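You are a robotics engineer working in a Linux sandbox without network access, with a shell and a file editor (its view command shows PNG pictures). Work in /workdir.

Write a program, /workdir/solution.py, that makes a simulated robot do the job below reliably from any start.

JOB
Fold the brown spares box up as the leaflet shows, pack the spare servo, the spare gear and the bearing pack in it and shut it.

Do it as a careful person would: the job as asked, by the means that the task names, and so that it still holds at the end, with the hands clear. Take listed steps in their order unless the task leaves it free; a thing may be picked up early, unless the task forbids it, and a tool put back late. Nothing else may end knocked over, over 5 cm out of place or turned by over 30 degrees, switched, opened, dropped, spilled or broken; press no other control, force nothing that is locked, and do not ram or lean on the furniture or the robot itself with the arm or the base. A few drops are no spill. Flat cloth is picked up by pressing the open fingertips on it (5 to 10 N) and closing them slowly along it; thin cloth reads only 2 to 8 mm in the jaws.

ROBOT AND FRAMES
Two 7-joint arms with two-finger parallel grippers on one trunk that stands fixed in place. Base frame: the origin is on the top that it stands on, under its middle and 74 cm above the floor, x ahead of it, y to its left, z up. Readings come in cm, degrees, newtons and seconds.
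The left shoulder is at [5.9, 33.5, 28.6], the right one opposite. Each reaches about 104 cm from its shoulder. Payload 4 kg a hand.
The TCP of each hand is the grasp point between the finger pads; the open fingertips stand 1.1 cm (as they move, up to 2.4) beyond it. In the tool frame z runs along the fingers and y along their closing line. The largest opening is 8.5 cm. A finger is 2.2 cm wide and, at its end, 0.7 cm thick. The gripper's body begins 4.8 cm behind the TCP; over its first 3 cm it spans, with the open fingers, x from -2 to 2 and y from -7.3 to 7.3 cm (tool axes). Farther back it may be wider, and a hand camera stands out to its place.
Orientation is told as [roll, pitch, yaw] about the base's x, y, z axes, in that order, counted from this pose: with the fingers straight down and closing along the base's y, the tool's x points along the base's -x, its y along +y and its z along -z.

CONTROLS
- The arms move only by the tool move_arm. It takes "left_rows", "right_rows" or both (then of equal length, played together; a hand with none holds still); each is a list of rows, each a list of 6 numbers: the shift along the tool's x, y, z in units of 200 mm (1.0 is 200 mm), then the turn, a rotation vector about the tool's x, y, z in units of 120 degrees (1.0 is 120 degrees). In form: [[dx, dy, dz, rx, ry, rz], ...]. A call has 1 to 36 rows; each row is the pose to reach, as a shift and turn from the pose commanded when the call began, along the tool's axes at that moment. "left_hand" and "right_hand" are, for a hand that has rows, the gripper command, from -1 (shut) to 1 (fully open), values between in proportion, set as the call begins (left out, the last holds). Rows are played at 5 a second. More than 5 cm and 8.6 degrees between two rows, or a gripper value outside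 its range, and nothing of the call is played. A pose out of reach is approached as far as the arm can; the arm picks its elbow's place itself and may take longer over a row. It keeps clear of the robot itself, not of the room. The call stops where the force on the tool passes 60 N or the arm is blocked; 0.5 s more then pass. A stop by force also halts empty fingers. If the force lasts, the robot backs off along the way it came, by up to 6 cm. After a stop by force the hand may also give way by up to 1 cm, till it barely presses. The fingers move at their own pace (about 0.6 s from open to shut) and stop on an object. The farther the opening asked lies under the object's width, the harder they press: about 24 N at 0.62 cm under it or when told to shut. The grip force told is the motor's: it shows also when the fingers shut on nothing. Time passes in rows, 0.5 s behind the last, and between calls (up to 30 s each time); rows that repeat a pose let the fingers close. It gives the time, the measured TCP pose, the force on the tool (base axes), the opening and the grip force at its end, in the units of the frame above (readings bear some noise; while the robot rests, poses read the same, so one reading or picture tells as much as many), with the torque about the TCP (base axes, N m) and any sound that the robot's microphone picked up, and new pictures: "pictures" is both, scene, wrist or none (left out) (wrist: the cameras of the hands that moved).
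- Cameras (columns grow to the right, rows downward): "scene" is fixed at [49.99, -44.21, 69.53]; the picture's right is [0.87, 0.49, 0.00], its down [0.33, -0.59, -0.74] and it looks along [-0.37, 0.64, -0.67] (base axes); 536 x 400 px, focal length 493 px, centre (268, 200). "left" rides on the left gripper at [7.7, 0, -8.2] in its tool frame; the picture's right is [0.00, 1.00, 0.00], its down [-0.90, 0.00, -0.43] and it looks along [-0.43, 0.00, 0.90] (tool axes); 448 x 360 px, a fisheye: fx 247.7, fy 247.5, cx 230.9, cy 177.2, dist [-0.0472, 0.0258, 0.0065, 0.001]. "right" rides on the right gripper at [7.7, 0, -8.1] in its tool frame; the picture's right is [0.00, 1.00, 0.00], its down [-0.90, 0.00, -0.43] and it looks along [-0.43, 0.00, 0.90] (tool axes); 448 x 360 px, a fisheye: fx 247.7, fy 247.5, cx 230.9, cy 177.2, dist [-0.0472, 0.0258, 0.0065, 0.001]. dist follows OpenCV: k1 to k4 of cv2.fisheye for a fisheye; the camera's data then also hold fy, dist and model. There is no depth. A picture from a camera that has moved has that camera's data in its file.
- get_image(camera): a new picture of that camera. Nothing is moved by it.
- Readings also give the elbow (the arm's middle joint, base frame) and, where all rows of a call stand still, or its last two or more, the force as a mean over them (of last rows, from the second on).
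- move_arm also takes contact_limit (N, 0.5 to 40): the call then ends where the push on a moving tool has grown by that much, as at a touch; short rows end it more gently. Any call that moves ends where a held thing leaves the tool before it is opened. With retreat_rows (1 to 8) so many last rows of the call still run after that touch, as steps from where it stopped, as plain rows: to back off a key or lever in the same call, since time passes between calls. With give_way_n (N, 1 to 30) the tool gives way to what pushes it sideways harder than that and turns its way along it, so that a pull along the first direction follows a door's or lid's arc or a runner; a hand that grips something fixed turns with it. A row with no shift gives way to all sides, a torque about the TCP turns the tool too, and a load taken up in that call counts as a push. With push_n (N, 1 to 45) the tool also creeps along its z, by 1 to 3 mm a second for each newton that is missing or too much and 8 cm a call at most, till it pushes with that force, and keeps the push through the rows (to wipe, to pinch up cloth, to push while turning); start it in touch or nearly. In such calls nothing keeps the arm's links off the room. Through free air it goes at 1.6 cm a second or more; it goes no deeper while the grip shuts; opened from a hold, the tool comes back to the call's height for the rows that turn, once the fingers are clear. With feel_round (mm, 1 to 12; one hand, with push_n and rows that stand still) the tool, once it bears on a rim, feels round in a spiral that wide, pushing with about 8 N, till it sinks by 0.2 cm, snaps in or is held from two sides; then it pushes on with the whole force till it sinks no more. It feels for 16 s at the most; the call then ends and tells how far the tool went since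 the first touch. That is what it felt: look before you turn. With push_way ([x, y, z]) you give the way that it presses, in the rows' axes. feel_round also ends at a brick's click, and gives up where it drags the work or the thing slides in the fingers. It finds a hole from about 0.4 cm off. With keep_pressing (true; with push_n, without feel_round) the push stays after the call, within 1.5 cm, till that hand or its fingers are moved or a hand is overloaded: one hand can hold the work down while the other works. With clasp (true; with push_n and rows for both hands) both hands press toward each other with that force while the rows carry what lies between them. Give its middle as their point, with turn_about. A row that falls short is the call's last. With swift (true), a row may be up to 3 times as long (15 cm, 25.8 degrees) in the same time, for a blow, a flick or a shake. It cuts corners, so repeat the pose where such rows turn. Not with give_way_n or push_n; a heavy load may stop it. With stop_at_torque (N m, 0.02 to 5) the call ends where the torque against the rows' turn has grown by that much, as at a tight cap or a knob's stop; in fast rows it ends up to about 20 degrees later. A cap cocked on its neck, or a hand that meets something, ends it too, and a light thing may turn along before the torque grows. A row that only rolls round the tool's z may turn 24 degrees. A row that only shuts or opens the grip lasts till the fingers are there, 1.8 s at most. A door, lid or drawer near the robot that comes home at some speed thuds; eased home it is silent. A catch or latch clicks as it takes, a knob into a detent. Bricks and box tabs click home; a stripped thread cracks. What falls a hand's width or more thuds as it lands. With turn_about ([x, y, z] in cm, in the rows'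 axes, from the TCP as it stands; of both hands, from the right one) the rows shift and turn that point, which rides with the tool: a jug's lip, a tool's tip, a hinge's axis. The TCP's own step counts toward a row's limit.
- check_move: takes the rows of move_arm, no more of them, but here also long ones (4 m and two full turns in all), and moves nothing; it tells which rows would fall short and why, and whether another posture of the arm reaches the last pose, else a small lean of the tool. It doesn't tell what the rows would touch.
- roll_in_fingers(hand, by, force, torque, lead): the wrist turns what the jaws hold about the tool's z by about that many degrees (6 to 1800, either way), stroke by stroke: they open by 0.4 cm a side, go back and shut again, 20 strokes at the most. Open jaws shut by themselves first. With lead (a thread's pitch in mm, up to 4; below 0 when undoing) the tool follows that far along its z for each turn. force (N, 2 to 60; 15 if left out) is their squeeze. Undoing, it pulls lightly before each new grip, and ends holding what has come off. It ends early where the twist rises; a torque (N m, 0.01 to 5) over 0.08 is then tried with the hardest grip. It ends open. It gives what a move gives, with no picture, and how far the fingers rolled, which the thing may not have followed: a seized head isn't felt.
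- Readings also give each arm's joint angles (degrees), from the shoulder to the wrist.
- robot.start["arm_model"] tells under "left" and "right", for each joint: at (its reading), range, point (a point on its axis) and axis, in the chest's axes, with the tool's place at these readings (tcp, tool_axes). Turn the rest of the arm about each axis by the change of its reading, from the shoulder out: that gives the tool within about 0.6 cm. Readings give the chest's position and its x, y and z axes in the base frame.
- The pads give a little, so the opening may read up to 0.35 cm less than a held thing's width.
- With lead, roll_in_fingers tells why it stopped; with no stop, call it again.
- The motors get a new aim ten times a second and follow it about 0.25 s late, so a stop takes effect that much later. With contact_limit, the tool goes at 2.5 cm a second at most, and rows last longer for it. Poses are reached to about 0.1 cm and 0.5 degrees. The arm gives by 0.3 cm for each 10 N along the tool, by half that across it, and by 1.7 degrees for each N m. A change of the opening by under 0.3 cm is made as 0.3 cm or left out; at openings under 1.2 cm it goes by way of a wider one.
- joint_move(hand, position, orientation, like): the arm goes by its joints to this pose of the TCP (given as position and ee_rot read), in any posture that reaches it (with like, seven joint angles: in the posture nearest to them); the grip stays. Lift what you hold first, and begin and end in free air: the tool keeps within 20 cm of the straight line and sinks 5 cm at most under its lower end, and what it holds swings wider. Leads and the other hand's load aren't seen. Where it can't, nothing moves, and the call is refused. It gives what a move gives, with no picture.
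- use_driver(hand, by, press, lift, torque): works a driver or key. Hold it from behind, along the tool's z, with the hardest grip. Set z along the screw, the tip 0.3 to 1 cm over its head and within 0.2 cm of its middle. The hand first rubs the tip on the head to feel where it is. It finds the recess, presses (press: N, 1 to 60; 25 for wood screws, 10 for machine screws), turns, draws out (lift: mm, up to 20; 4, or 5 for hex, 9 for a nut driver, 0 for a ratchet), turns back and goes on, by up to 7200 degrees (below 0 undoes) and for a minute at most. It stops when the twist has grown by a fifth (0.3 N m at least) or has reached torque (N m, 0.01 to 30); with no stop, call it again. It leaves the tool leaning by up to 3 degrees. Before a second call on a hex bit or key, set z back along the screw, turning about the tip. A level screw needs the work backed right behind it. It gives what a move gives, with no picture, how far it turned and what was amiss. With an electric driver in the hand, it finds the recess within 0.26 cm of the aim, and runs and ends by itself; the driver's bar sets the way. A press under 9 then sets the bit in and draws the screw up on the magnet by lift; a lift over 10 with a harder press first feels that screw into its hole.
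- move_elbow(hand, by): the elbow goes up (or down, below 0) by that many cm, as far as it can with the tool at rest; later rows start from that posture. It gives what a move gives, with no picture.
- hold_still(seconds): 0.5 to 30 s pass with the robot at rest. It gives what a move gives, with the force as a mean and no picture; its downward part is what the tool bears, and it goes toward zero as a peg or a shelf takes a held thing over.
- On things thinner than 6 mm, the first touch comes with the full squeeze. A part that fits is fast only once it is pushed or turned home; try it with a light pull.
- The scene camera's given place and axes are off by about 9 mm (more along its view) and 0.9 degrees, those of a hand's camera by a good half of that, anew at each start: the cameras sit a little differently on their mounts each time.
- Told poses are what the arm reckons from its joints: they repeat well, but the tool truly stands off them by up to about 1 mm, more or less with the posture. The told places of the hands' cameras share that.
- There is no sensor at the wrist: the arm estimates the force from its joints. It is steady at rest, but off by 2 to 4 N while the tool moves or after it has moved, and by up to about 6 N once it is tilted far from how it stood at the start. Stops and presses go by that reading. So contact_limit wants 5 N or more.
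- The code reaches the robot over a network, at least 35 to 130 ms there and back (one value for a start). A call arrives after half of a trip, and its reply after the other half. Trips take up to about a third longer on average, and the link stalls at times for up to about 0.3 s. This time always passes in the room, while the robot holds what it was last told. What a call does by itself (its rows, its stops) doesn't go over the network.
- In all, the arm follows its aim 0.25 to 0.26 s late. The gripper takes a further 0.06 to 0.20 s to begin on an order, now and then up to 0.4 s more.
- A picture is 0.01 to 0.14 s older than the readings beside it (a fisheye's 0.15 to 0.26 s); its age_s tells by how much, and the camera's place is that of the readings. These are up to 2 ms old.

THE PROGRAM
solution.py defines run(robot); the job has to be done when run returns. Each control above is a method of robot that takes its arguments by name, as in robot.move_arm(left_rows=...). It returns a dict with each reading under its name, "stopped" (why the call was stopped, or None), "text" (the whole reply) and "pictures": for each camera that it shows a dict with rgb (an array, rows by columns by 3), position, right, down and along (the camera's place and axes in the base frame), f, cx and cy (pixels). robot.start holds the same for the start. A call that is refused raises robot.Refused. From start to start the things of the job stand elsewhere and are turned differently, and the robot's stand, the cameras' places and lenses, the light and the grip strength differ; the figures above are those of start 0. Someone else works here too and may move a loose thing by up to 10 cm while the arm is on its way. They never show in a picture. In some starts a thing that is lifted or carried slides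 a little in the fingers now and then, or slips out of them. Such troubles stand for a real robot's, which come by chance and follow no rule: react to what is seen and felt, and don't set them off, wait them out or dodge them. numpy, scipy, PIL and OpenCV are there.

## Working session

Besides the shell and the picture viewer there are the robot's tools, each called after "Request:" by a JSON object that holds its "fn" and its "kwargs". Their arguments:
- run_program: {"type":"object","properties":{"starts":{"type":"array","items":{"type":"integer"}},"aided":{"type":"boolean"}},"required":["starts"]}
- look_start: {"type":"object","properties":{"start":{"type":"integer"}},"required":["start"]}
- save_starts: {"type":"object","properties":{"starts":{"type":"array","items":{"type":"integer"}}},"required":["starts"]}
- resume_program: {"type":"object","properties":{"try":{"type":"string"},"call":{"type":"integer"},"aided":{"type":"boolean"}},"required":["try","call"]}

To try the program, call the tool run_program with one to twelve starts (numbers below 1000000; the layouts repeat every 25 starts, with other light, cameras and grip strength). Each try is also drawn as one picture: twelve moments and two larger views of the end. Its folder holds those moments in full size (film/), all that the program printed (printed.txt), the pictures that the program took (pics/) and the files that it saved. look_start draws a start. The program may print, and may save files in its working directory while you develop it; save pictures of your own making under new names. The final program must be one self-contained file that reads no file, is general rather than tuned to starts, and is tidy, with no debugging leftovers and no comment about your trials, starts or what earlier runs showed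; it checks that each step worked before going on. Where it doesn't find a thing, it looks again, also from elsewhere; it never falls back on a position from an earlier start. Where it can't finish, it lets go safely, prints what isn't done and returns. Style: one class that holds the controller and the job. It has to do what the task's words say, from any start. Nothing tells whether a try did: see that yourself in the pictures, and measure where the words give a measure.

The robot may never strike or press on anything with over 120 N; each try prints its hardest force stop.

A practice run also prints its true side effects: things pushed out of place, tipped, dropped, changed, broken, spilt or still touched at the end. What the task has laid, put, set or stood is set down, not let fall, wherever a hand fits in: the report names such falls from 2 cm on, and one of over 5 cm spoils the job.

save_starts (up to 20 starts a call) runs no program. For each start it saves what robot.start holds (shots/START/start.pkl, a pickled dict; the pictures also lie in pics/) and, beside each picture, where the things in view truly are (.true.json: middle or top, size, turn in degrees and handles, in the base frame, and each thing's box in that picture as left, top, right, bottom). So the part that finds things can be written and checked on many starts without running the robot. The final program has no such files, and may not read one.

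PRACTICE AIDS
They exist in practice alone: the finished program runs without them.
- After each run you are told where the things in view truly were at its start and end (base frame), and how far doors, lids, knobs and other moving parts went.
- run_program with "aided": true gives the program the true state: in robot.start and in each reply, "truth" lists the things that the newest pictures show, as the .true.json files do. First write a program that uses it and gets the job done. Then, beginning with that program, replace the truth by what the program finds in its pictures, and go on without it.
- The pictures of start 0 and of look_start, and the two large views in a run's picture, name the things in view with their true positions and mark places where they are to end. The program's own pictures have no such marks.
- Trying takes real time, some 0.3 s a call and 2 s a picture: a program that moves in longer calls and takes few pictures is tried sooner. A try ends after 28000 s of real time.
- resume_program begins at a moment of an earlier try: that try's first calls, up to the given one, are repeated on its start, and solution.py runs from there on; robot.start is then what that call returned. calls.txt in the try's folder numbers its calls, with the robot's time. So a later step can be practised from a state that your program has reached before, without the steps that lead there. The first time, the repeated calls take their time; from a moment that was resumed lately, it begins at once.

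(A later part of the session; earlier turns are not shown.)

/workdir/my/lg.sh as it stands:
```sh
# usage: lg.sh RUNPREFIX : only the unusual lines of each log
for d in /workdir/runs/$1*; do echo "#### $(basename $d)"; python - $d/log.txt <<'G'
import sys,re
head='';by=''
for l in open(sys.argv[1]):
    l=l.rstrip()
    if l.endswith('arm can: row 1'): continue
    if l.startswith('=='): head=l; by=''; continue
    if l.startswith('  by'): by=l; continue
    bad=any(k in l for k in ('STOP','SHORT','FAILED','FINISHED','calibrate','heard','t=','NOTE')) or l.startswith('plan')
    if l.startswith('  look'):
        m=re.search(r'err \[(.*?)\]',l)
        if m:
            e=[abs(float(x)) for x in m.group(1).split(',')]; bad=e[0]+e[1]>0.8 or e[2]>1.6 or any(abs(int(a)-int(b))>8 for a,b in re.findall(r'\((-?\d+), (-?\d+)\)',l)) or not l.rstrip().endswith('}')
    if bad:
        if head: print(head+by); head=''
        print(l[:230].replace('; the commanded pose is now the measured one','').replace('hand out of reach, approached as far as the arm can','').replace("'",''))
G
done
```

```bash
cd /workdir && sh my/lg.sh 089 | cut -c1-200 | head -150
```

```text
#### 089_start36
plan [   9.   16. -171.] 78s  | [   9.   17. -171.] ls:12 | [  12.    4. -246.] rs:8 lfe:5 | [  30.   34. -216.] rfe:4 | [  30.   37. -246.] lbe:7 | [ 24.  28. -21.] rbe:9 iw:2 fw:4 | [ 24.  25. -21.]
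== 92 left side t=178  by right x -1.0 0.0 0.0 z 0.0 0.0 -1.0 hold 4.4 3.0 2.9 z -0.6 0.0 -0.8
  NOTE look took 9 calls
  look 137 [   8.7   15.9 -171. ] err [-0.12, -0.19, -0.24]  {lbe: (0, -40), ls: (95, 95)}
== 137 right side t=266  by right x 1.0 -0.0 -0.0 z -0.0 -0.2 -1.0 hold -3.0 -4.4 3.0 z 0.0 0.6 -0.8
  look 225 [ 11.9   3.6 115. ] err [-0.07, -0.11, -1.0]  {lbe: (0, -40), lfe: (0, -40), rfe: (0, -37), rs: (101, 94), rbe: (0, -37)}
== 225 left front ear t=417  by left x -1.0 0.0 0.0 z 0.0 0.3 -1.0 hold 4.6 -2.4 2.9 z -0.2 -0.2 -0.9
  look 256 [ 11.9   3.7 115. ] err [-0.01, 0.11, -0.57]  {lbe: (0, -40), ls: (95, 83), lfe: (100, -39), rfe: (0, -37), rbe: (0, -37)}
== 256 right front ear t=475  by left x -0.0 -1.0 -0.3 z 0.0 0.3 -1.0 hold -4.0 10.8 3.0 z -0.0 -0.3 -0.9
    306 STOP stopped in row 4 (left hand): the force on the tool passed its limit at 62 N (the readings are from after the stop); the commanded pose is now the mea
    308 STOP stopped in row 4 (left hand): the force on the tool passed its limit at 64 N (the readings are from after the stop); the commanded pose is now the mea
  look 316 [ 30.3  26.6 142. ] err [-0.02, -0.11, -0.69]  {lbe: (0, -40), lfe: (100, -32), rfe: (-4, -22), rs: (101, 78), rbe: (0, -25)}
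  FAILED right front ear
== 316 right front ear t=559  by left x -0.7 -0.7 -0.2 z 0.0 0.3 -1.0 hold -4.6 10.6 2.8 z 0.2 -0.2 -0.9
    348 STOP stopped in row 4 (left hand): the force on the tool passed its limit at 66 N (the readings are from after the stop); the commanded pose is now the mea
    350 STOP stopped in row 4 (left hand): the force on the tool passed its limit at 68 N (the readings are from after the stop); the commanded pose is now the mea
  look 358 [ 30.3  27.4 142. ] err [-0.35, 0.06, -1.02]  {lbe: (0, -40), lfe: (100, -33), rfe: (94, -21), rs: (101, 78), rbe: (0, -27)}
== 358 left back ear t=624
  NOTE look took 10 calls
  look 406 [ 29.8  36.9 114. ] err [-0.2, -0.13, -0.09]  {lbe: (96, 95), rfe: (94, -22), rs: (101, 90), rbe: (0, -29)}
== 406 right back ear t=710
  NOTE look took 8 calls
  NOTE look took 14 calls
    470 STOP stopped in row 16 (left hand): the force on the tool passed its limit at 64 N (the readings are from after the stop); the commanded pose is now the me
  NOTE look took 10 calls
  look 486 [20.6 27.  -7. ] err [-0.15, -0.15, 0.4]  {lfe: (100, -33), rfe: (94, -23), rbe: (-16, -7)}
  FAILED right back ear
== 486 right back ear t=844  by left x 1.0 -0.0 0.0 z -0.0 -0.5 -0.9 hold -3.2 -3.0 2.9 z -0.3 0.0 -0.9
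  look 533 [ 23.8  27.8 -21. ] err [-0.18, 0.08, -0.3]  {lfe: (100, -33), rs: (101, 89), rbe: (96, 93)}
== 533 inner wall t=924  by right x 0.0 1.0 0.0 z 0.0 0.0 -1.0 hold 0.6 5.1 2.9 z -0.2 -0.2 -0.9
  look 568 [ 23.9  27.9 -22. ] err [-0.12, 0.02, 0.61]  {lfe: (100, -33), iw: (68, 67), rfe: (94, -23), rs: (101, 89)}
== 568 front wall t=969  by right x -1.0 0.0 0.0 z 0.0 0.0 -1.0 hold 0.0 5.4 2.6 z -0.0 -0.6 -0.8
  look 598 [ 23.9  27.9 -22. ] err [-0.16, -0.01, 0.94]  {ls: (95, 84), lfe: (100, -40), iw: (35, 35), fw: (51, 49), rfe: (94, -31), rs: (101, 83)}
== 598 wall top t=1011
  NOTE look took 15 calls
  NOTE look took 9 calls
  look 677 [ 23.7  24.7 -21. ] err [-0.09, -0.04, -0.47]  {ls: (85, 83), lfe: (90, -40), iw: (90, 44), wt: (90, -2), fw: (16, 38), rs: (83, 83)}
  FAILED wall top
== 677 wall top t=1158
  NOTE look took 10 calls
  roll True peak 28 NOTE
    716 STOP stopped in row 5 (left hand): the force on the tool passed its limit at 60 N (the readings are from after the stop); the commanded pose is now the mea
  look 722 [ 23.9  25.3 -21. ] err [-0.2, 0.09, -0.35]  {ls: (86, 88), lfe: (90, -41), iw: (90, 58), wt: (90, 2), fw: (52, 57), rfe: (90, -37), rs: (87, 88)}
  FAILED wall top
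== 722 wall top t=1242
plan [ 24.  25. -21.] 8s  | [ 24.  22. -21.] wt:12 rlw:8 lf:5 llw:7 bw:4 | [ 27.  31. -21.] lid:7
    727 STOP stopped in row 8 (right hand): the arm was blocked (upper arm on something outside)
    732 STOP stopped in row 1 (right hand): the arm was blocked (upper arm on something outside)
UNFINISHED Unfinished(the right arm was stopped on its way (stopped in row 1 (right hand): the arm was blocked (upper arm on something outside))) 732 [do_steps:1991, fold_next:1962
t=1273 calls=732 real=761
#### 089_start40
plan [ 17. -13.  21.] 83s  | [ 22. -13.  21.] rs:2 ls:4 rfe:4 | [23. -1. -9.] rbe:5 lbe:1 | [23. 20. -9.] lfe:2 iw:4 fw:7 wt:8 | [20. -4. -9.] rlw:3 lf:6 llw:4 bw:6 | [ 23. -16.  -9.] lid:8
== 81 right side t=155  by right x 1.0 -0.0 -0.0 z 0.0 0.2 -1.0 hold -3.6 3.6 2.9 z 0.2 -0.2 -0.9
  look 121 [ 21.7 -13.   21. ] err [0.04, 0.15, 0.05]  {rs: (84, 92), rbe: (0, -33), rfe: (0, -33)}
== 121 left side t=224  by left x -1.0 -0.0 -0.0 z 0.0 -0.2 -1.0 hold 3.6 -3.6 2.9 z -0.2 0.2 -0.9
  look 160 [ 21.9 -12.9  21. ] err [-0.0, 0.07, -0.22]  {rbe: (0, -33), rfe: (0, -33), ls: (93, 93), lbe: (0, -34), lfe: (0, -34)}
== 160 right front ear t=285  by right x 1.0 -0.0 0.0 z 0.0 0.0 -1.0 hold 5.0 11.0 2.9 z -0.4 -0.4 -0.8
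  look 187 [ 21.2 -10.5  23. ] err [0.09, 0.07, 0.91]  {rbe: (0, -40), rfe: (56, 55), lbe: (0, -34)}
  FAILED right front ear
== 187 right front ear t=340  by right x 0.7 0.7 0.0 z 0.0 0.0 -1.0 hold 3.4 10.6 2.8 z 0.2 -0.2 -0.9
  look 212 [ 21.2 -10.5  23. ] err [0.02, 0.12, 0.48]  {rbe: (0, -40), rfe: (98, 96), lbe: (0, -34)}
== 212 right back ear t=391  by left x 0.7 0.7 -0.2 z -0.0 -0.3 -1.0 hold -4.0 -3.0 2.7 z 0.0 0.0 -1.0
  look 257 [23.4 -0.7 -9. ] err [0.01, -0.02, -0.07]  {rbe: (94, -40), lbe: (0, -34), lfe: (0, -34)}
== 257 left back ear t=466  by right x 0.0 1.0 0.0 z 0.0 0.0 -1.0 hold 5.0 11.0 2.9 z -0.4 -0.4 -0.8
  look 284 [23.4 -0.7 -9. ] err [0.08, 0.15, -0.22]  {rbe: (94, -40), lbe: (96, 94), lfe: (0, -34)}
== 284 left front ear t=513  by right x 0.0 1.0 0.0 z 0.0 0.0 -1.0 hold -3.0 11.0 2.9 z -0.4 -0.4 -0.8
    321 STOP stopped in row 4 (right hand): the force on the tool passed its limit at 68 N (the readings are from after the stop); the commanded pose is now the me
  look 331 [27.1 24.9 13. ] err [0.06, 0.0, -0.47]  {rbe: (94, -40), ls: (93, 82), lfe: (98, -35)}
== 331 inner wall t=591  by right x 0.0 1.0 0.0 z 0.0 0.0 -1.0 hold 0.6 5.1 2.9 z -0.2 -0.2 -0.9
  look 382 [23.3 20.4 -9. ] err [0.07, 0.06, 0.05]  {rbe: (94, -40), iw: (68, 67), ls: (93, 82), lfe: (98, -34)}
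== 382 front wall t=658  by right x -0.9 0.0 -0.4 z 0.4 -0.0 -0.9 hold 1.0 1.0 2.9 z -0.4 -0.4 -0.8
  look 410 [23.3 20.4 -9. ] err [-0.26, 0.1, -0.7]  {rbe: (94, -40), fw: (47, 48), iw: (37, 35), ls: (93, 83), lfe: (98, -35)}
== 410 wall top t=698  by right x 0.0 1.0 0.0 z 0.4 -0.0 -0.9 hold 1.0 3.5 2.9 z -0.4 -0.4 -0.8
  look 452 [23.3 20.4 -9. ] err [0.06, 0.06, -0.57]  {rs: (89, 90), rbe: (94, -40), fw: (34, 32), wt: (39, -2), iw: (72, 33), ls: (85, 83), lfe: (98, -34)}
  FAILED wall top
== 452 wall top t=761
plan [ 23.  20. -10.] 12s  | [ 22.  -8. -10.] wt:9 rlw:2 lf:6 llw:5 bw:5 | [ 23. -17. -10.] lid:8
  look 471 [ 22.   -8.2 -10. ] err [-0.1, -0.52, 0.38]  {rbe: (94, -40), wt: (39, -1), iw: (72, 33)}
  roll True peak 37 NOTE
  look 513 [ 22.   -8.2 -10. ] err [0.15, 0.15, 0.15]  {rs: (91, 90), rbe: (94, -40), fw: (51, 24), wt: (90, 0), iw: (90, 62), ls: (84, 83), lfe: (90, -34)}
  FAILED wall top
== 513 wall top t=871  by right x -0.0 -1.0 0.0 z -0.4 0.0 -0.9 hold 0.0 5.9 2.6 z -0.0 -0.6 -0.8
  look 554 [ 22.   -8.3 -10. ] err [-0.02, 0.15, 0.33]  {rs: (89, 90), rbe: (94, -40), fw: (5, 14), wt: (90, 1), iw: (90, 62), ls: (85, 83), lfe: (90, -34)}
  FAILED wall top
== 554 wall top t=928
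plan [ 22.  -8. -10.] 13s  | [ 22.  -8. -10.] wt:12 rlw:2 lf:6 llw:5 bw:5 | [ 23. -16. -10.] lid:8
  look 595 [ 22.   -8.3 -10. ] err [0.11, 0.05, 0.22]  {rs: (93, 90), rbe: (94, -40), fw: (6, 14), wt: (90, -2), iw: (90, 48), ls: (82, 83), lfe: (90, -34)}
  FAILED wall top
UNFINISHED Unfinished(the wall top did not stay folded) 595 [do_steps:1996]
t=1000 calls=595 real=644
#### 089_start42
plan [ 24. -27. -21.] 77s  | [ 27.  15. -21.] rs:2 ls:4 rfe:1 rbe:5 lfe:2 | [27. -6. -6.] lbe:0 iw:6 fw:4 wt:4 rlw:1 lf:6 llw:5 bw:4 | [30. -6. -6.] lid:7
== 141 right side t=255
  NOTE look took 38 calls
  NOTE look took 26 calls
== 236 left side t=471
  NOTE look took 13 calls
  NOTE look took 38 calls
  look 319 [ 27.4  13.8 -18. ] err [-0.03, -0.09, -0.66]  {lbe: (0, -32), ls: (92, 92), lfe: (0, -32)}
== 319 right front ear t=654
  NOTE look took 36 calls
    367 STOP stopped in row 4 (right hand): the force on the tool passed its limit at 64 N (the readings are from after the stop); the commanded pose is now the me
    369 STOP stopped in row 4 (right hand): the force on the tool passed its limit at 71 N (the readings are from after the stop); the commanded pose is now the me
  look 377 [ 26.4  21.  -36. ] err [-0.2, -0.22, -0.58]  {rbe: (0, -36), rfe: (90, -38), lbe: (0, -32), rs: (138, 87)}
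== 377 right back ear t=777
  NOTE look took 28 calls
  NOTE look took 35 calls
  NOTE look took 37 calls
    501 STOP stopped in row 4 (right hand): the force on the tool passed its limit at 60 N (the readings are from after the stop); the commanded pose is now the me
  NOTE look took 38 calls
  look 545 [ 27.   14.4 -28. ] err [-0.07, -0.12, -0.04]  {rfe: (90, -37), lbe: (0, -32), lfe: (0, -31)}
== 545 left front ear t=1149
  NOTE look took 33 calls
    588 SHORT left : row 1 (row 1: the arm would meet the other arm; short by 1.2 cm and 4.0 degrees)
    NOTE gap -1.7 balls 18 25 model -1.7 j3 -6.6 -46.1
    589 SHORT left : row 1 (row 1: the arm would meet the other arm; short by 4.0 cm and 0.0 degrees)
    NOTE gap -1.6 balls 18 25 model -1.6 j3 -6.7 -46.1
  hold NOTE none [-1.1 -0.5  2. ]
    591 SHORT left : row 1 (row 1: the arm would meet the other arm; short by 0.9 cm and 0.0 degrees)
    NOTE gap -1.7 balls 9 25 model -1.7 j3 -6.2 -46.1
  look 595 [ 27.   14.4 -28. ] err [0.66, 1.6, -0.0]  {rbe: (90, -36), rfe: (90, -37), lbe: (0, -32), rs: (138, 82), lfe: (19, -31)}
  FAILED left front ear
== 595 left front ear t=1243
    596 SHORT left : row 1 (row 1: the arm would meet the other arm; short by 3.9 cm and 0.0 degrees)
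    NOTE gap -1.7 balls 9 25 model -1.7 j3 -6.3 -46.1
    599 SHORT left : row 1 (row 1: the arm would meet the other arm; short by 4.4 cm and 0.0 degrees)
    NOTE gap -1.7 balls 9 25 model -1.7 j3 -6.3 -46.1
  NOTE look took 29 calls
  look 637 [ 27.   14.4 -28. ] err [0.63, 1.49, 0.42]  {lbe: (0, -32), lfe: (19, -31)}
  NOTE look took 28 calls
  look 677 [ 27.5  14.1 -26. ] err [0.64, 1.47, 0.41]  {lbe: (0, -31), lfe: (84, 103)}
== 677 left back ear t=1425
  NOTE look took 25 calls
  look 705 [ 27.5  14.1 -26. ] err [0.55, 1.37, 0.58]  {lbe: (0, -31), lfe: (84, 103)}
  look 715 [27.1 -7.8 -7. ] err [0.22, 1.77, 0.07]  {rbe: (90, -36), rfe: (90, -37), lbe: (0, -31), rs: (138, 90), lfe: (84, 103)}
  NOTE look took 35 calls
    762 SHORT left : row 2 (row 2: the arm would meet the other arm; short by 1.1 cm and 2.0 degrees)
    NOTE gap -0.4 balls 18 25 model -0.4 j3 6.7 -18.2
    763 SHORT left : row 1 (row 1: the arm would meet the other arm; short by 3.8 cm and 0.0 degrees)
    NOTE gap -0.3 balls 18 25 model -0.3 j3 6.4 -18.2
  hold NOTE none [-1.1  1.   1.5]
  NOTE look took 33 calls
  look 798 [27.1 -7.8 -7. ] err [-0.08, 0.08, 0.03]  {lbe: (4, -31), lfe: (84, 103)}
  FAILED left back ear
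== 798 left back ear t=1682
  NOTE look took 37 calls
    843 SHORT left : row 2 (row 2: the arm would meet the other arm; short by 1.5 cm and 3.0 degrees)
    NOTE gap -0.2 balls 15 25 model -0.2 j3 -9.8 -34.7
    844 SHORT left : row 1 (row 1: the arm would meet the other arm; short by 3.8 cm and 0.0 degrees)
```

```bash
cd /workdir && cat runs/089_start45/log.txt | cut -c1-260 | head -20; sed -n 1,60p runs/089_start45/calls.txt | cut -c1-200; ls runs/089_start45 runs/089_start45/pics | head -80
```

```text
plan [ 13. -15. 177.] 87s  | [ 17.   9. 177.] ls:5 | [ 31.  15. 132.] rs:12 lfe:1 lbe:4 rbe:4 rfe:3 iw:2 fw:6 wt:3 | [ 37.  33. 162.] llw:3 lf:4 rlw:3 bw:2 | [ 37.  33. 177.] lid:6
    22 STOP stopped in row 2 (right hand): the held thing left the tool; the commanded pose is now the measured one
  NOTE seek 29 spare servo
UNFINISHED Unfinished('the spare servo was not found') 132 ['reach_station:1778', 'clear_items:1756', 'carry:1745', 'find_again:1690', 'seek_item:1599']
t=226 calls=132 real=190
1 5.4 s move_arm
2 6.8 s move_arm
3 8.0 s hold_still
4 8.2 s get_image
5 8.3 s get_image
6 15.9 s joint_move
7 24.0 s joint_move
8 25.1 s hold_still
9 25.3 s get_image
10 25.4 s get_image
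11 25.5 s get_image
12 58.0 s move_arm
13 58.9 s move_arm
14 64.3 s move_arm
15 65.2 s move_elbow
16 66.0 s move_arm
17 67.1 s hold_still
18 67.2 s get_image
19 68.5 s move_arm
20 70.3 s move_arm
21 72.1 s move_arm
22 73.2 s move_arm
23 74.9 s move_arm
24 76.3 s move_arm
25 77.3 s move_arm
26 78.4 s hold_still
27 78.5 s get_image
28 78.6 s get_image
29 78.7 s get_image
30 84.4 s move_arm
31 85.9 s move_elbow
32 86.7 s move_arm
33 87.8 s hold_still
34 88.0 s get_image
35 89.8 s move_arm
36 90.7 s move_elbow
37 91.5 s move_arm
38 92.6 s hold_still
39 92.7 s get_image
40 99.0 s move_arm
41 99.8 s move_arm
42 102.6 s move_arm
43 103.4 s move_arm
44 104.5 s hold_still
45 104.6 s get_image
46 109.5 s move_arm
47 110.7 s move_elbow
48 111.5 s move_arm
49 112.7 s hold_still
50 112.8 s get_image
51 117.2 s move_arm
52 118.0 s move_arm
53 119.1 s hold_still
54 119.2 s get_image
55 122.1 s move_arm
56 122.9 s move_arm
57 124.0 s hold_still
58 124.1 s get_image
59 131.4 s move_arm
60 132.3 s move_elbow
runs/089_start45:
calls.txt
film
film.png
log.txt
pics
printed.txt
rec.pkl
solution.py
states.pkl

runs/089_start45/pics:
000_left.json
000_left.png
000_right.json
000_right.png
000_scene.json
000_scene.png
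005_left.json
005_left.png
006_right.json
006_right.png
012_left.json
012_left.png
013_right.json
013_right.png
014_scene.json
014_scene.png
023_right.json
023_right.png
034_left.json
034_left.png
035_right.json
035_right.png
036_scene.json
036_scene.png
042_right.json
042_right.png
048_right.json
048_right.png
056_left.json
056_left.png
062_left.json
062_left.png
067_left.json
067_left.png
072_left.json
072_left.png
078_left.json
078_left.png
083_left.json
083_left.png
087_left.json
087_left.png
093_left.json
093_left.png
098_left.json
098_left.png
102_left.json
102_left.png
107_right.json
107_right.png
111_left.json
111_left.png
116_left.json
116_left.png
120_right.json
120_right.png
125_right.json
125_right.png
129_right.json
129_right.png
134_right.json
134_right.png
138_right.json
138_right.png
143_right.json
143_right.png
147_right.json
147_right.png
```

```bash
cd /workdir && cat my/tile.py; python my/tile.py runs/089_start45 3 014_scene 023_right 036_scene 034_left 035_right 042_right 048_right 056_left 062_left; cat runs/089_start45/printed.txt | head -30 | cut -c1-250
```

```text
import sys,cv2,numpy as np,glob
run=sys.argv[1]; cols=int(sys.argv[2]); ims=[]
for n in sys.argv[3:]:
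    f=glob.glob(f'runs/{run}/pics/{n}*.png')[0]; im=cv2.imread(f); im=cv2.resize(im,(536,400)); cv2.putText(im,n,(5,20),0,0.6,(0,0,255),2); ims.append(im)
while len(ims)%cols: ims.append(ims[0]*0)
cv2.imwrite('my/m.png',np.vstack([np.hstack(ims[i:i+cols]) for i in range(0,len(ims),cols)]))
UNFINISHED Unfinished('the spare servo was not found') 132 ['reach_station:1778', 'clear_items:1756', 'carry:1745', 'find_again:1690', 'seek_item:1599']Traceback (most recent call last):
  File "/workdir/my/tile.py", line 4, in <module>
    f=glob.glob(f'runs/{run}/pics/{n}*.png')[0]; im=cv2.imread(f); im=cv2.resize(im,(536,400)); cv2.putText(im,n,(5,20),0,0.6,(0,0,255),2); ims.append(im)
      ~~~~~~~~~~~~~~~~~~~~~~~~~~~~~~~~~~~~~~^^^
IndexError: list index out of range
```

View /workdir/my/m.png

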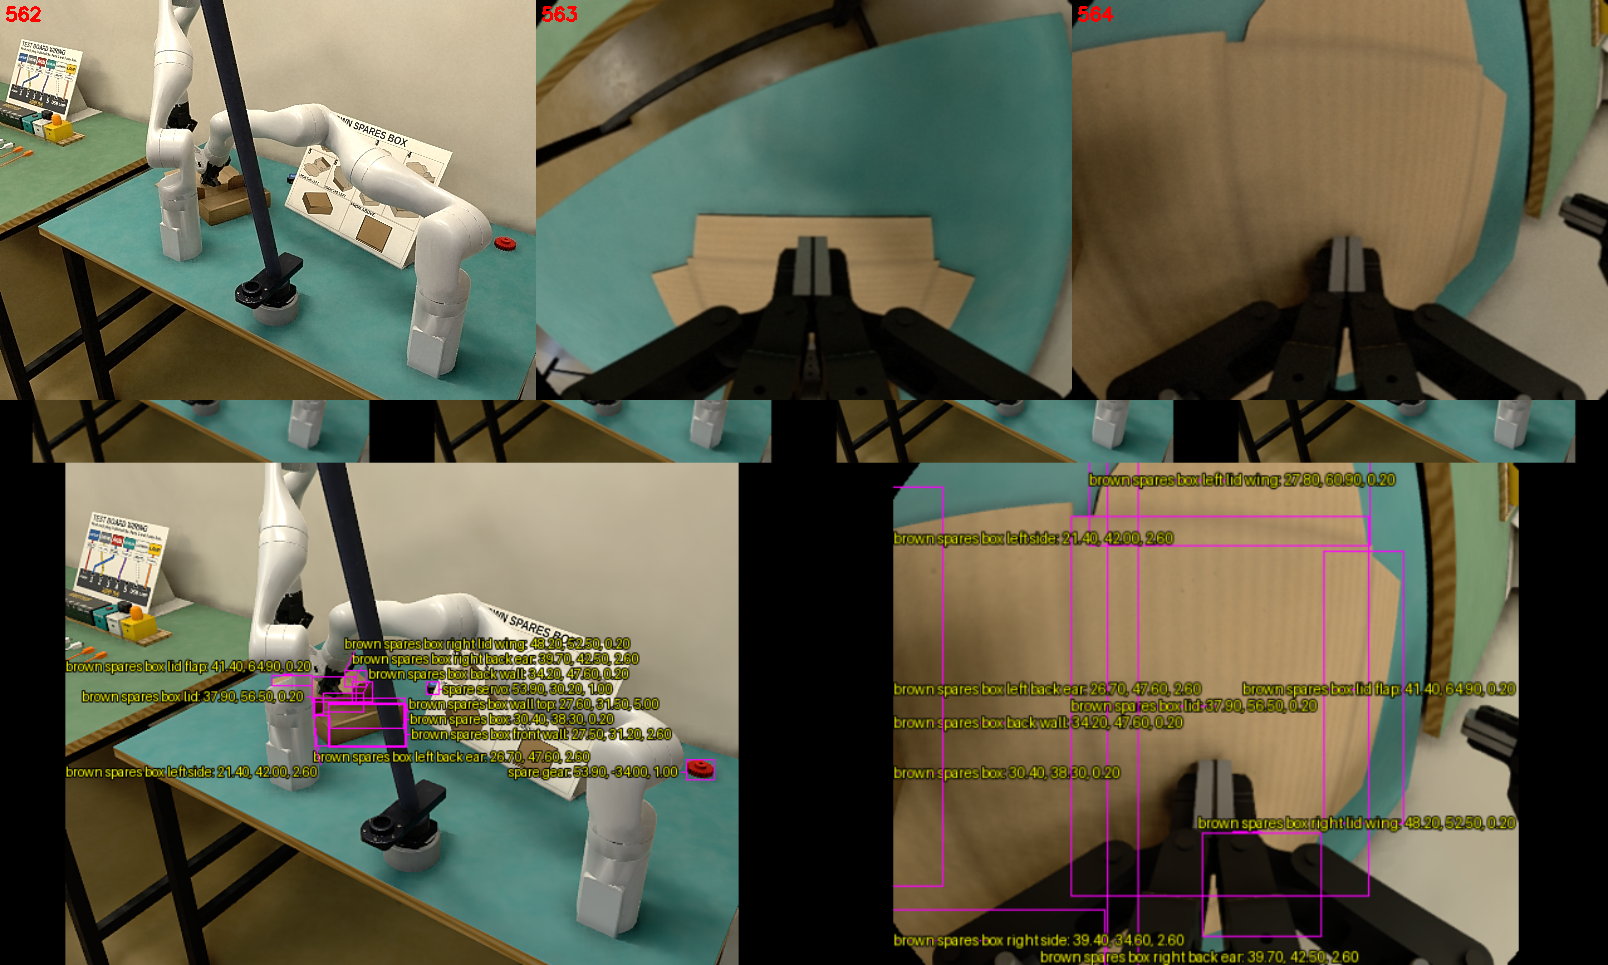

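```bash
cd /workdir && python my/tile.py 089_start45 3 014_scene 023_right 036_scene 034_left 035_right 042_right 048_right 056_left 062_left
```

```text
(no output)
```

View /workdir/my/m.png

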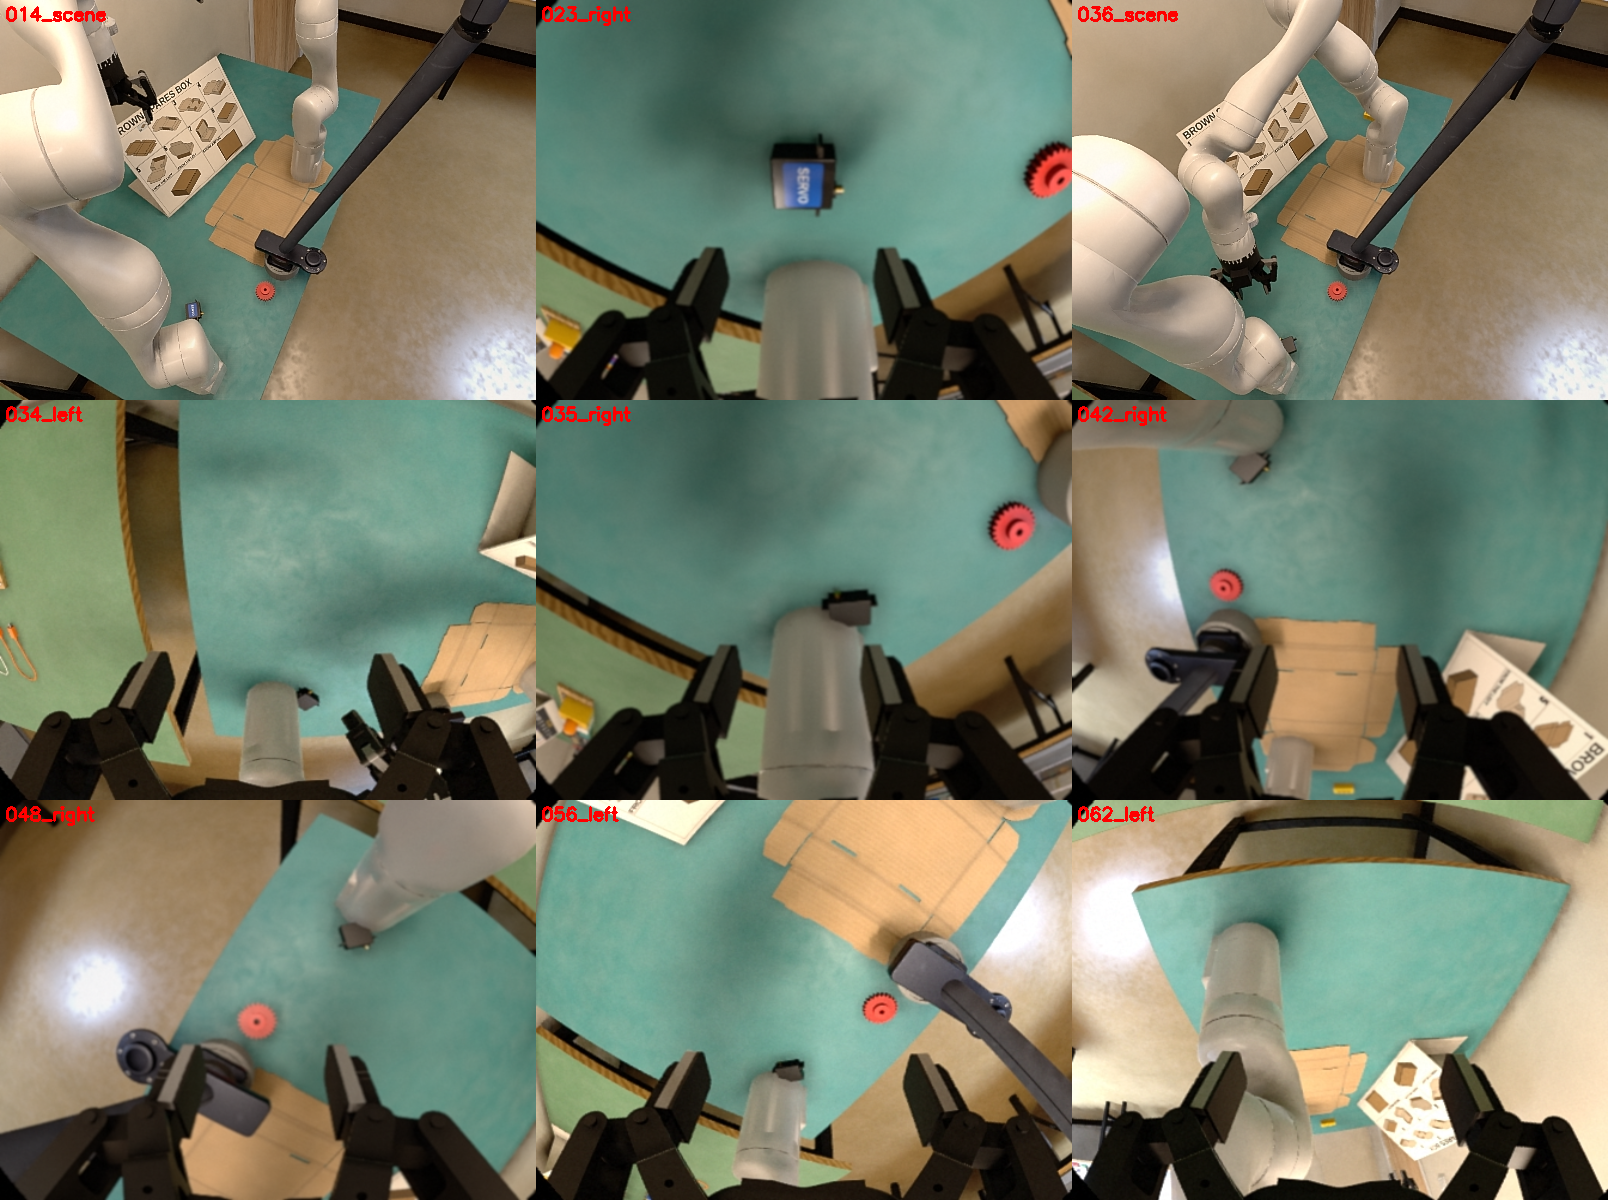

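```bash
cd /workdir && grep -l "left the tool" runs/*/log.txt | wc -l; for f in $(grep -l "left the tool" runs/*/log.txt); do echo "## $f"; grep -B1 -A2 "left the tool" $f | cut -c1-190; done | head -90; ls runs | wc -l; grep -c carry runs/08[159]*/log.txt
```

```text
4
## runs/081_start3/log.txt
plan [17.  6. -8.] 58s  | [23.  9. -8.] rs:2 ls:6 rfe:1 rbe:6 | [ 20. -15. -53.] lbe:2 lfe:2 | [ 20.  -9. -53.] iw:7 fw:6 wt:2 | [ 21. -10.  -8.] rlw:2 lf:7 llw:3 bw:6 | [ 23. -19.  -8.] lid
    20 STOP stopped in row 5 (left hand): the held thing left the tool; the commanded pose is now the measured one
  carry 31 spare servo [  7. -22.  -7.] -> [-10.6 -21.   -0.6] True ([-10.7, -20.6, 1.0], 0)
  carry 50 spare gear [ 18. -19.   0.] -> [22. 66.  0.] True ([21.9, 65.8, 1.0], 0)
## runs/085_start13/log.txt
    639 SHORT right hand out of reach, approached as far as the arm can: row 1
    646 STOP stopped in row 2 (left hand): the held thing left the tool; the commanded pose is now the measured one
  carry 653 spare servo [  2. -14.  57.] -> [  5.4 -12.   60.1] True ([5.1, -11.6, 1.0], 0)
    656 SHORT left hand out of reach, approached as far as the arm can: row 1
## runs/085_start9/log.txt
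    553 SHORT right hand out of reach, approached as far as the arm can: row 1
    560 STOP stopped in row 2 (right hand): the held thing left the tool; the commanded pose is now the measured one
  carry 567 spare gear [ 22. -61.   0.] -> [ 21.7 -60.8   0. ] True ([21.9, -60.8, 1.0], 0)
    569 SHORT right hand out of reach, approached as far as the arm can: row 1
## runs/089_start45/log.txt
plan [ 13. -15. 177.] 87s  | [ 17.   9. 177.] ls:5 | [ 31.  15. 132.] rs:12 lfe:1 lbe:4 rbe:4 rfe:3 iw:2 fw:6 wt:3 | [ 37.  33. 162.] llw:3 lf:4 rlw:3 bw:2 | [ 37.  33. 177.] lid:6
    22 STOP stopped in row 2 (right hand): the held thing left the tool; the commanded pose is now the measured one
  NOTE seek 29 spare servo
UNFINISHED Unfinished('the spare servo was not found') 132 ['reach_station:1778', 'clear_items:1756', 'carry:1745', 'find_again:1690', 'seek_item:1599']
124
runs/081_start10/log.txt:5
runs/081_start16/log.txt:8
runs/081_start3/log.txt:5
runs/081_start5/log.txt:5
runs/081_start6/log.txt:3
runs/081_start7/log.txt:5
runs/085_start11/log.txt:3
runs/085_start12/log.txt:5
runs/085_start13/log.txt:6
runs/085_start6/log.txt:6
runs/085_start8/log.txt:4
runs/085_start9/log.txt:4
runs/089_start36/log.txt:3
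runs/089_start40/log.txt:1
runs/089_start42/log.txt:2
runs/089_start43/log.txt:2
runs/089_start44/log.txt:2
runs/089_start45/log.txt:1
```

```bash
cd /workdir && cat my/mock.py | head -120; ls my; ls shots | head -50
```

```text
import pickle,time,sys,glob,traceback
exec(compile(''.join(open(f).read() for f in sorted(glob.glob('src/*.py'))),'solution.py','exec'))
np.set_printoptions(suppress=True,linewidth=200,precision=0)
ITEM_OK=1; W=pickle.load(open('my/world.pkl','rb'))
class Mock:
    class Refused(Exception): pass
    def __init__(s,n):
        s.start=pickle.load(open(f'shots/{n}/start.pkl','rb')); s.P={}; s.op={h:8.5 for h in HANDS}; s.t=0; s.n=0; s.width=0.29; s.minroom=99
        for h in HANDS:
            d=(np.array(s.start[h+'_position'])-SHOULDER[h])*[1,1,0]; p=SHOULDER[h]*[1,1,0]+np.clip(np.linalg.norm(d),32,40)*unit(d)+44*Z
            s.P[h]=(p,tool_turn(azimuth_of(d)))
        s.start=s.read()
    def read(s,stopped=None):
        o=dict(t=s.t,stopped=stopped,text=''); s.n+=1
        for h,(p,R) in s.P.items():
            q=arm_joints(h,p,R)
            o.update({h+'_position':p,h+'_ee_rot':Rotation.from_matrix(R@TOOL_DOWN.T).as_euler('xyz',degrees=True),h+'_opening':s.op[h],h+'_wrist_force':[0,0,0],h+'_elbow':elbow_place(h,q),h+'_joint angles':np.insert(q*JOINT_SIGN[h],2,0)})
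        return o
    def hold_still(s,seconds): s.t+=seconds; return s.read()
    def move_arm(s,**k):
        h='left' if 'left_rows' in k else 'right'; rows=np.array(k[h+'_rows']); p,R=s.P[h]; assert 1<=len(rows)<=36
        d=np.diff(np.vstack([np.zeros(6),rows]),axis=0); assert np.linalg.norm(d[:,:3],axis=1).max()*20<=5.0
        rot=Rotation.from_rotvec(np.vstack([np.zeros(3),rows[:,3:]*120]),degrees=True); assert np.degrees((rot[:-1].inv()*rot[1:]).magnitude().max())<8.6
        if h+'_hand' in k: s.op[h]=max((k[h+'_hand']+1)*4.25,s.width)
        st=None
        if k.get('contact_limit',99)<6: rows=rows[:max(1,len(rows)*8//18)]; st='as was asked'
        P=p+20*rows[:,:3]@R.T; RR=R@rot[1:len(rows)+1].as_matrix(); q=arm_joints(h,P,RR); B=arm_balls(h,P,RR,s.op[h])
        o=OTHER[h]; g=ball_gap(B,arm_balls(o,*s.P[o],s.op[o])).min(); j=joint_room(q).min(); r=s.b.room_gap(B).min()
        if j<-1.5 or g<0.5 or r<0.3: print('   WARN',s.where,h,'joint',round(j),np.minimum(q-JOINT_LOW,JOINT_HIGH-q).min(0).argmin(),'gap',round(g,1),'room',round(r,1),[f.name for f in traceback.extract_stack()[-6:-1]])
        s.P[h]=(P[-1],RR[-1]); s.t+=0.2*len(rows)+0.6; return s.read(st)
class B(BoxPacker):
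    def survey(s):
        w=s.w; s.table=w['table']; s.room=room_distances(w['leaflet'],w['walls']); s.pose=w['pose']; s.items={k:v.copy() for k,v in w['items'].items() if np.isfinite(v).all()}; s.items['spare gear'][2]=0
    def shoot(s,c=CAMERAS): s.robot.t+=0.5; return [0]
    def views_of(s,x): return x
    def calibrate(s,v): s.robot.ncal=len(v)
    def see_items(s,v): return list(ITEMS)
    def look(s,step=None): s.angles={**s.angles,**OUTCOME.get(step,{})}
    def fold_next(s,a): s.robot.where=s.plan[0].name; return super().fold_next(a)
    def park(s,*a): s.parks+=1; super().park(*a)
    def tow(s,g): s.tows+=1; s.robot.where='tow'; super().tow(g)
    def route(s,hand,start,goal,opening):
        load=s.loads[hand]
        t=time.time(); r=super().route(hand,start,goal,opening)
        if r is not None and time.time()-t>2: print('   slow route',round(time.time()-t),len(r))
        if r is None:
            o=''
            for q in (start,goal):
                p,R=arm_pose(hand,q); Bl=arm_balls(hand,p,R,opening)
                o+=f' | p{p} q{q} room {s.room_gap(Bl):.1f} loose {s.loose_gap(Bl,load):.1f} other {ball_gap(Bl,s.standing_balls(OTHER[hand])):.1f}'
            print('   NOROUTE',s.robot.where,hand,load,o,'other at',s.position[OTHER[hand]],[f.name for f in traceback.extract_stack()[-6:-1]],f'{time.time()-t:.0f}s')
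            pickle.dump((hand,start,goal,opening,load,s.pose,s.angles,s.items,s.reading,s.w),open(f'my/route_{n}_{s.robot.n}.pkl','wb'))
        return r
    def choose_grasp(s,name,*a):
        c=super().choose_grasp(name,*a); s.c=c
        if c: s.robot.width=s.grasps[name].widths[c[1]]
        return c
    def carry(s,name,*a):
        s.robot.where=name; p=s.items[name]; r=super().carry(name,*a); s.robot.width=0.29
        if r: s.items[name]=s.c[2]
        s.log+=f' {name.split()[1]}{p[:2]}->'+(f'{s.c[0][0]}{s.c[2][:2]}' if r else 'NONE'); return r
for n in map(int,sys.argv[1:]):
    m=Mock(n); b=B(m); m.b=b; m.where=''; m.ncal=0; b.w=W[n]; b.parks=b.tows=0; b.log=''; t0=time.time()
    try: b.do_job(); r='ok'
    except Unfinished as e: r=f'FAIL {m.where}: {e} {[f.name for f in traceback.extract_tb(e.__traceback__)[2:]]}'
    print(n,r,f't={m.t:.0f} calls={m.n} cpu={time.time()-t0:.0f} parks={b.parks} tows={b.tows} cal={m.ncal}',b.log,flush=True)
after.txt
before.txt
blobs.pkl
dev.py
e1.py
e10.py
e11.py
e12.py
e13.py
e14.py
e15.py
e16.py
e17.py
e18.py
e19.py
e2.py
e20.py
e21.py
e22.py
e23.py
e24.py
e25.py
e26.py
e27.py
e28.py
e29.py
e3.py
e30.py
e31.py
e32.py
e33.py
e34.py
e35.py
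e36.py
e37.py
e38.py
e4.py
e5.py
e6.py
e7.py
e8.py
e9.py
ed.py
g1.py
hands.png
jt.py
jv.py
last.sh
lay.py
leafA.png
leafB.png
lg.sh
lib0.py
m.png
m2.png
mk.sh
mock.py
mont.py
o0.png
o1.png
o1.txt
o2.png
o2.txt
off.py
orthoall.png
p1.py
p2.py
p3.py
s10.py
scenes.png
scenes2.png
src_081
src_old
t1.py
t2.py
t3.py
t4.py
t5.py
t6.py
t7.py
t8.py
t9.py
tile.py
v1.py
v10.py
v11.py
v12.py
v13.py
v2.py
v3.py
v5.py
v6.py
v7.py
v8.py
v9.py
world.pkl
x1.py
x2.py
x3.py
x4.py
x5.py
x6.py
x7.py
x8.py
x9.py
0
1
10
11
12
13
14
15
16
17
18
19
2
20
21
22
23
24
3
4
5
6
7
8
9
```

```bash
cd /workdir && ls runs/089_start36/film | tail -5; tail -8 runs/089_start36/calls.txt; ls runs/089_start36/pics | tail -6; tail -8 runs/089_start36/log.txt | cut -c1-330; echo; tail -12 runs/089_start43/log.txt | cut -c1-300; echo; tail -12 runs/089_start44/log.txt | cut -c1-300;  echo; tail -8 runs/089_start42/log.txt | cut -c1-300
```

```text
07_863s.png
08_969s.png
09_1040s.png
10_1133s.png
11_1273s.png
725 1263.7 s move_elbow
726 1264.6 s move_arm
727 1267.9 s move_arm
728 1268.7 s move_arm
729 1269.6 s move_elbow
730 1270.5 s move_elbow
731 1271.4 s move_arm
732 1273.2 s move_arm
755_left.json
755_left.png
756_right.json
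756_right.png
757_scene.json
757_scene.png
  look 722 [ 23.9  25.3 -21. ] err [-0.2, 0.09, -0.35]  {'ls': (86, 88), 'lfe': (90, -41), 'iw': (90, 58), 'wt': (90, 2), 'fw': (52, 57), 'rfe': (90, -37), 'rs': (87, 88)}
  FAILED wall top
== 722 wall top t=1242
plan [ 24.  25. -21.] 8s  | [ 24.  22. -21.] wt:12 rlw:8 lf:5 llw:7 bw:4 | [ 27.  31. -21.] lid:7
    727 STOP stopped in row 8 (right hand): the arm was blocked (upper arm on something outside); the commanded pose is now the measured one
    732 STOP stopped in row 1 (right hand): the arm was blocked (upper arm on something outside); the commanded pose is now the measured one
UNFINISHED Unfinished('the right arm was stopped on its way (stopped in row 1 (right hand): the arm was blocked (upper arm on something outside); the commanded pose is now the measured one)') 732 ['do_steps:1991', 'fold_next:1962', 'engage:1795', 'reach_station:1789', 'tow:1635', 'go:1310', 'travel:1273']
t=1273 calls=732 real=761

    NOTE gap 3.3 balls 30 30 model 6.7 j3 -160.7 3.8
    325 STOP stopped in row 7 (left hand): the arm was blocked (arm near the other arm); the commanded pose is now the measured one
  look 335 [ 25.   12.8 164. ] err [-0.05, 0.03, -1.24]  {'lfe': (0, -33), 'ls': (120, 93), 'lbe': (90, -3), 'rfe': (0, -28), 'rbe': (0, -28)}
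== 335 left front ear t=603
    346 SHORT left hand out of reach, approached as far as the arm can: row 12 (row 12: joint 1 at its end (1 is at the shoulder); short by 3.3 cm and 4.0 degrees)
    348 SHORT left hand out of reach, approached as far as the arm can: row 1 (row 1: joint 1 at its end (1 is at the shoulder); short by 4.1 cm and 5.0 degrees)
    350 SHORT left hand out of reach, approached as far as the arm can: row 1 (row 1: joint 1 at its end (1 is at the shoulder); short by 4.1 cm and 5.0 degrees)
    355 SHORT left hand out of reach, approached as far as the arm can: row 1 (row 1: joint 1 at its end (1 is at the shoulder); short by 4.2 cm and 5.0 degrees)
    357 SHORT left hand out of reach, approached as far as the arm can: row 1 (row 1: joint 1 at its end (1 is at the shoulder); short by 4.2 cm and 5.0 degrees)
    359 SHORT left hand out of reach, approached as far as the arm can: row 1 (row 1: joint 1 at its end (1 is at the shoulder); short by 4.2 cm and 5.0 degrees)
UNFINISHED Unfinished('the left arm was stopped on its way (out of reach)') 360 ['do_steps:1991', 'fold_next:1962', 'engage:1810', 'look:1613', 'lookouts:1519', 'peek:1509', 'go:1305', 'make_room:1301', 'park:1295', 'stand_off:1287', 'travel:1273']
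t=639 calls=360 real=427

== 310 left front ear t=566
    314 SHORT right hand out of reach, approached as far as the arm can: row 1 (row 1: the arm would meet the robot's body; short by 0.4 cm and 2.0 degrees)
    316 SHORT right hand out of reach, approached as far as the arm can: row 1 (row 1: the arm would meet the robot's body; short by 1.3 cm and 7.0 degrees)
    318 SHORT right hand out of reach, approached as far as the arm can: row 1 (row 1: the arm would meet the robot's body; short by 1.3 cm and 7.0 degrees)
    323 SHORT right hand out of reach, approached as far as the arm can: row 1 (row 1: the arm would meet the robot's body; short by 1.3 cm and 7.0 degrees)
    325 SHORT right hand out of reach, approached as far as the arm can: row 1 (row 1: the arm would meet the robot's body; short by 1.3 cm and 7.0 degrees)
    327 SHORT right hand out of reach, approached as far as the arm can: row 1 (row 1: the arm would meet the robot's body; short by 1.3 cm and 7.0 degrees)
    332 SHORT right hand out of reach, approached as far as the arm can: row 1 (row 1: the arm would meet the robot's body; short by 1.3 cm and 7.0 degrees)
    334 SHORT right hand out of reach, approached as far as the arm can: row 1 (row 1: the arm would meet the robot's body; short by 1.3 cm and 7.0 degrees)
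    336 SHORT right hand out of reach, approached as far as the arm can: row 1 (row 1: the arm would meet the robot's body; short by 1.3 cm and 7.0 degrees)
UNFINISHED Unfinished('the right arm was stopped on its way (out of reach)') 337 ['do_steps:1991', 'fold_next:1962', 'engage:1808', 'park:1295', 'stand_off:1287', 'travel:1273']
t=596 calls=337 real=378

    907 SHORT right hand out of reach, approached as far as the arm can: row 1 (row 1: the arm would meet the robot's body; short by 4.2 cm and 0.0 degrees)
    910 SHORT right hand out of reach, approached as far as the arm can: row 1 (row 1: the arm would meet the robot's body; short by 4.2 cm and 0.0 degrees)
    913 SHORT right hand out of reach, approached as far as the arm can: row 1 (row 1: the arm would meet the robot's body; short by 4.2 cm and 0.0 degrees)
    919 SHORT right hand out of reach, approached as far as the arm can: row 1 (row 1: the arm would meet the robot's body; short by 4.4 cm and 0.0 degrees)
    921 SHORT right hand out of reach, approached as far as the arm can: row 1 (row 1: the arm would meet the robot's body; short by 4.4 cm and 0.0 degrees)
    923 SHORT right hand out of reach, approached as far as the arm can: row 1 (row 1: the arm would meet the robot's body; short by 4.4 cm and 0.0 degrees)
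UNFINISHED Unfinished('the right arm was stopped on its way (out of reach)') 924 ['do_steps:1991', 'fold_next:1972', 'look:1613', 'lookouts:1519', 'peek:1509', 'go:1305', 'make_room:1301', 'park:1295', 'stand_off:1287', 'travel:1273']
t=1942 calls=924 real=1078
```

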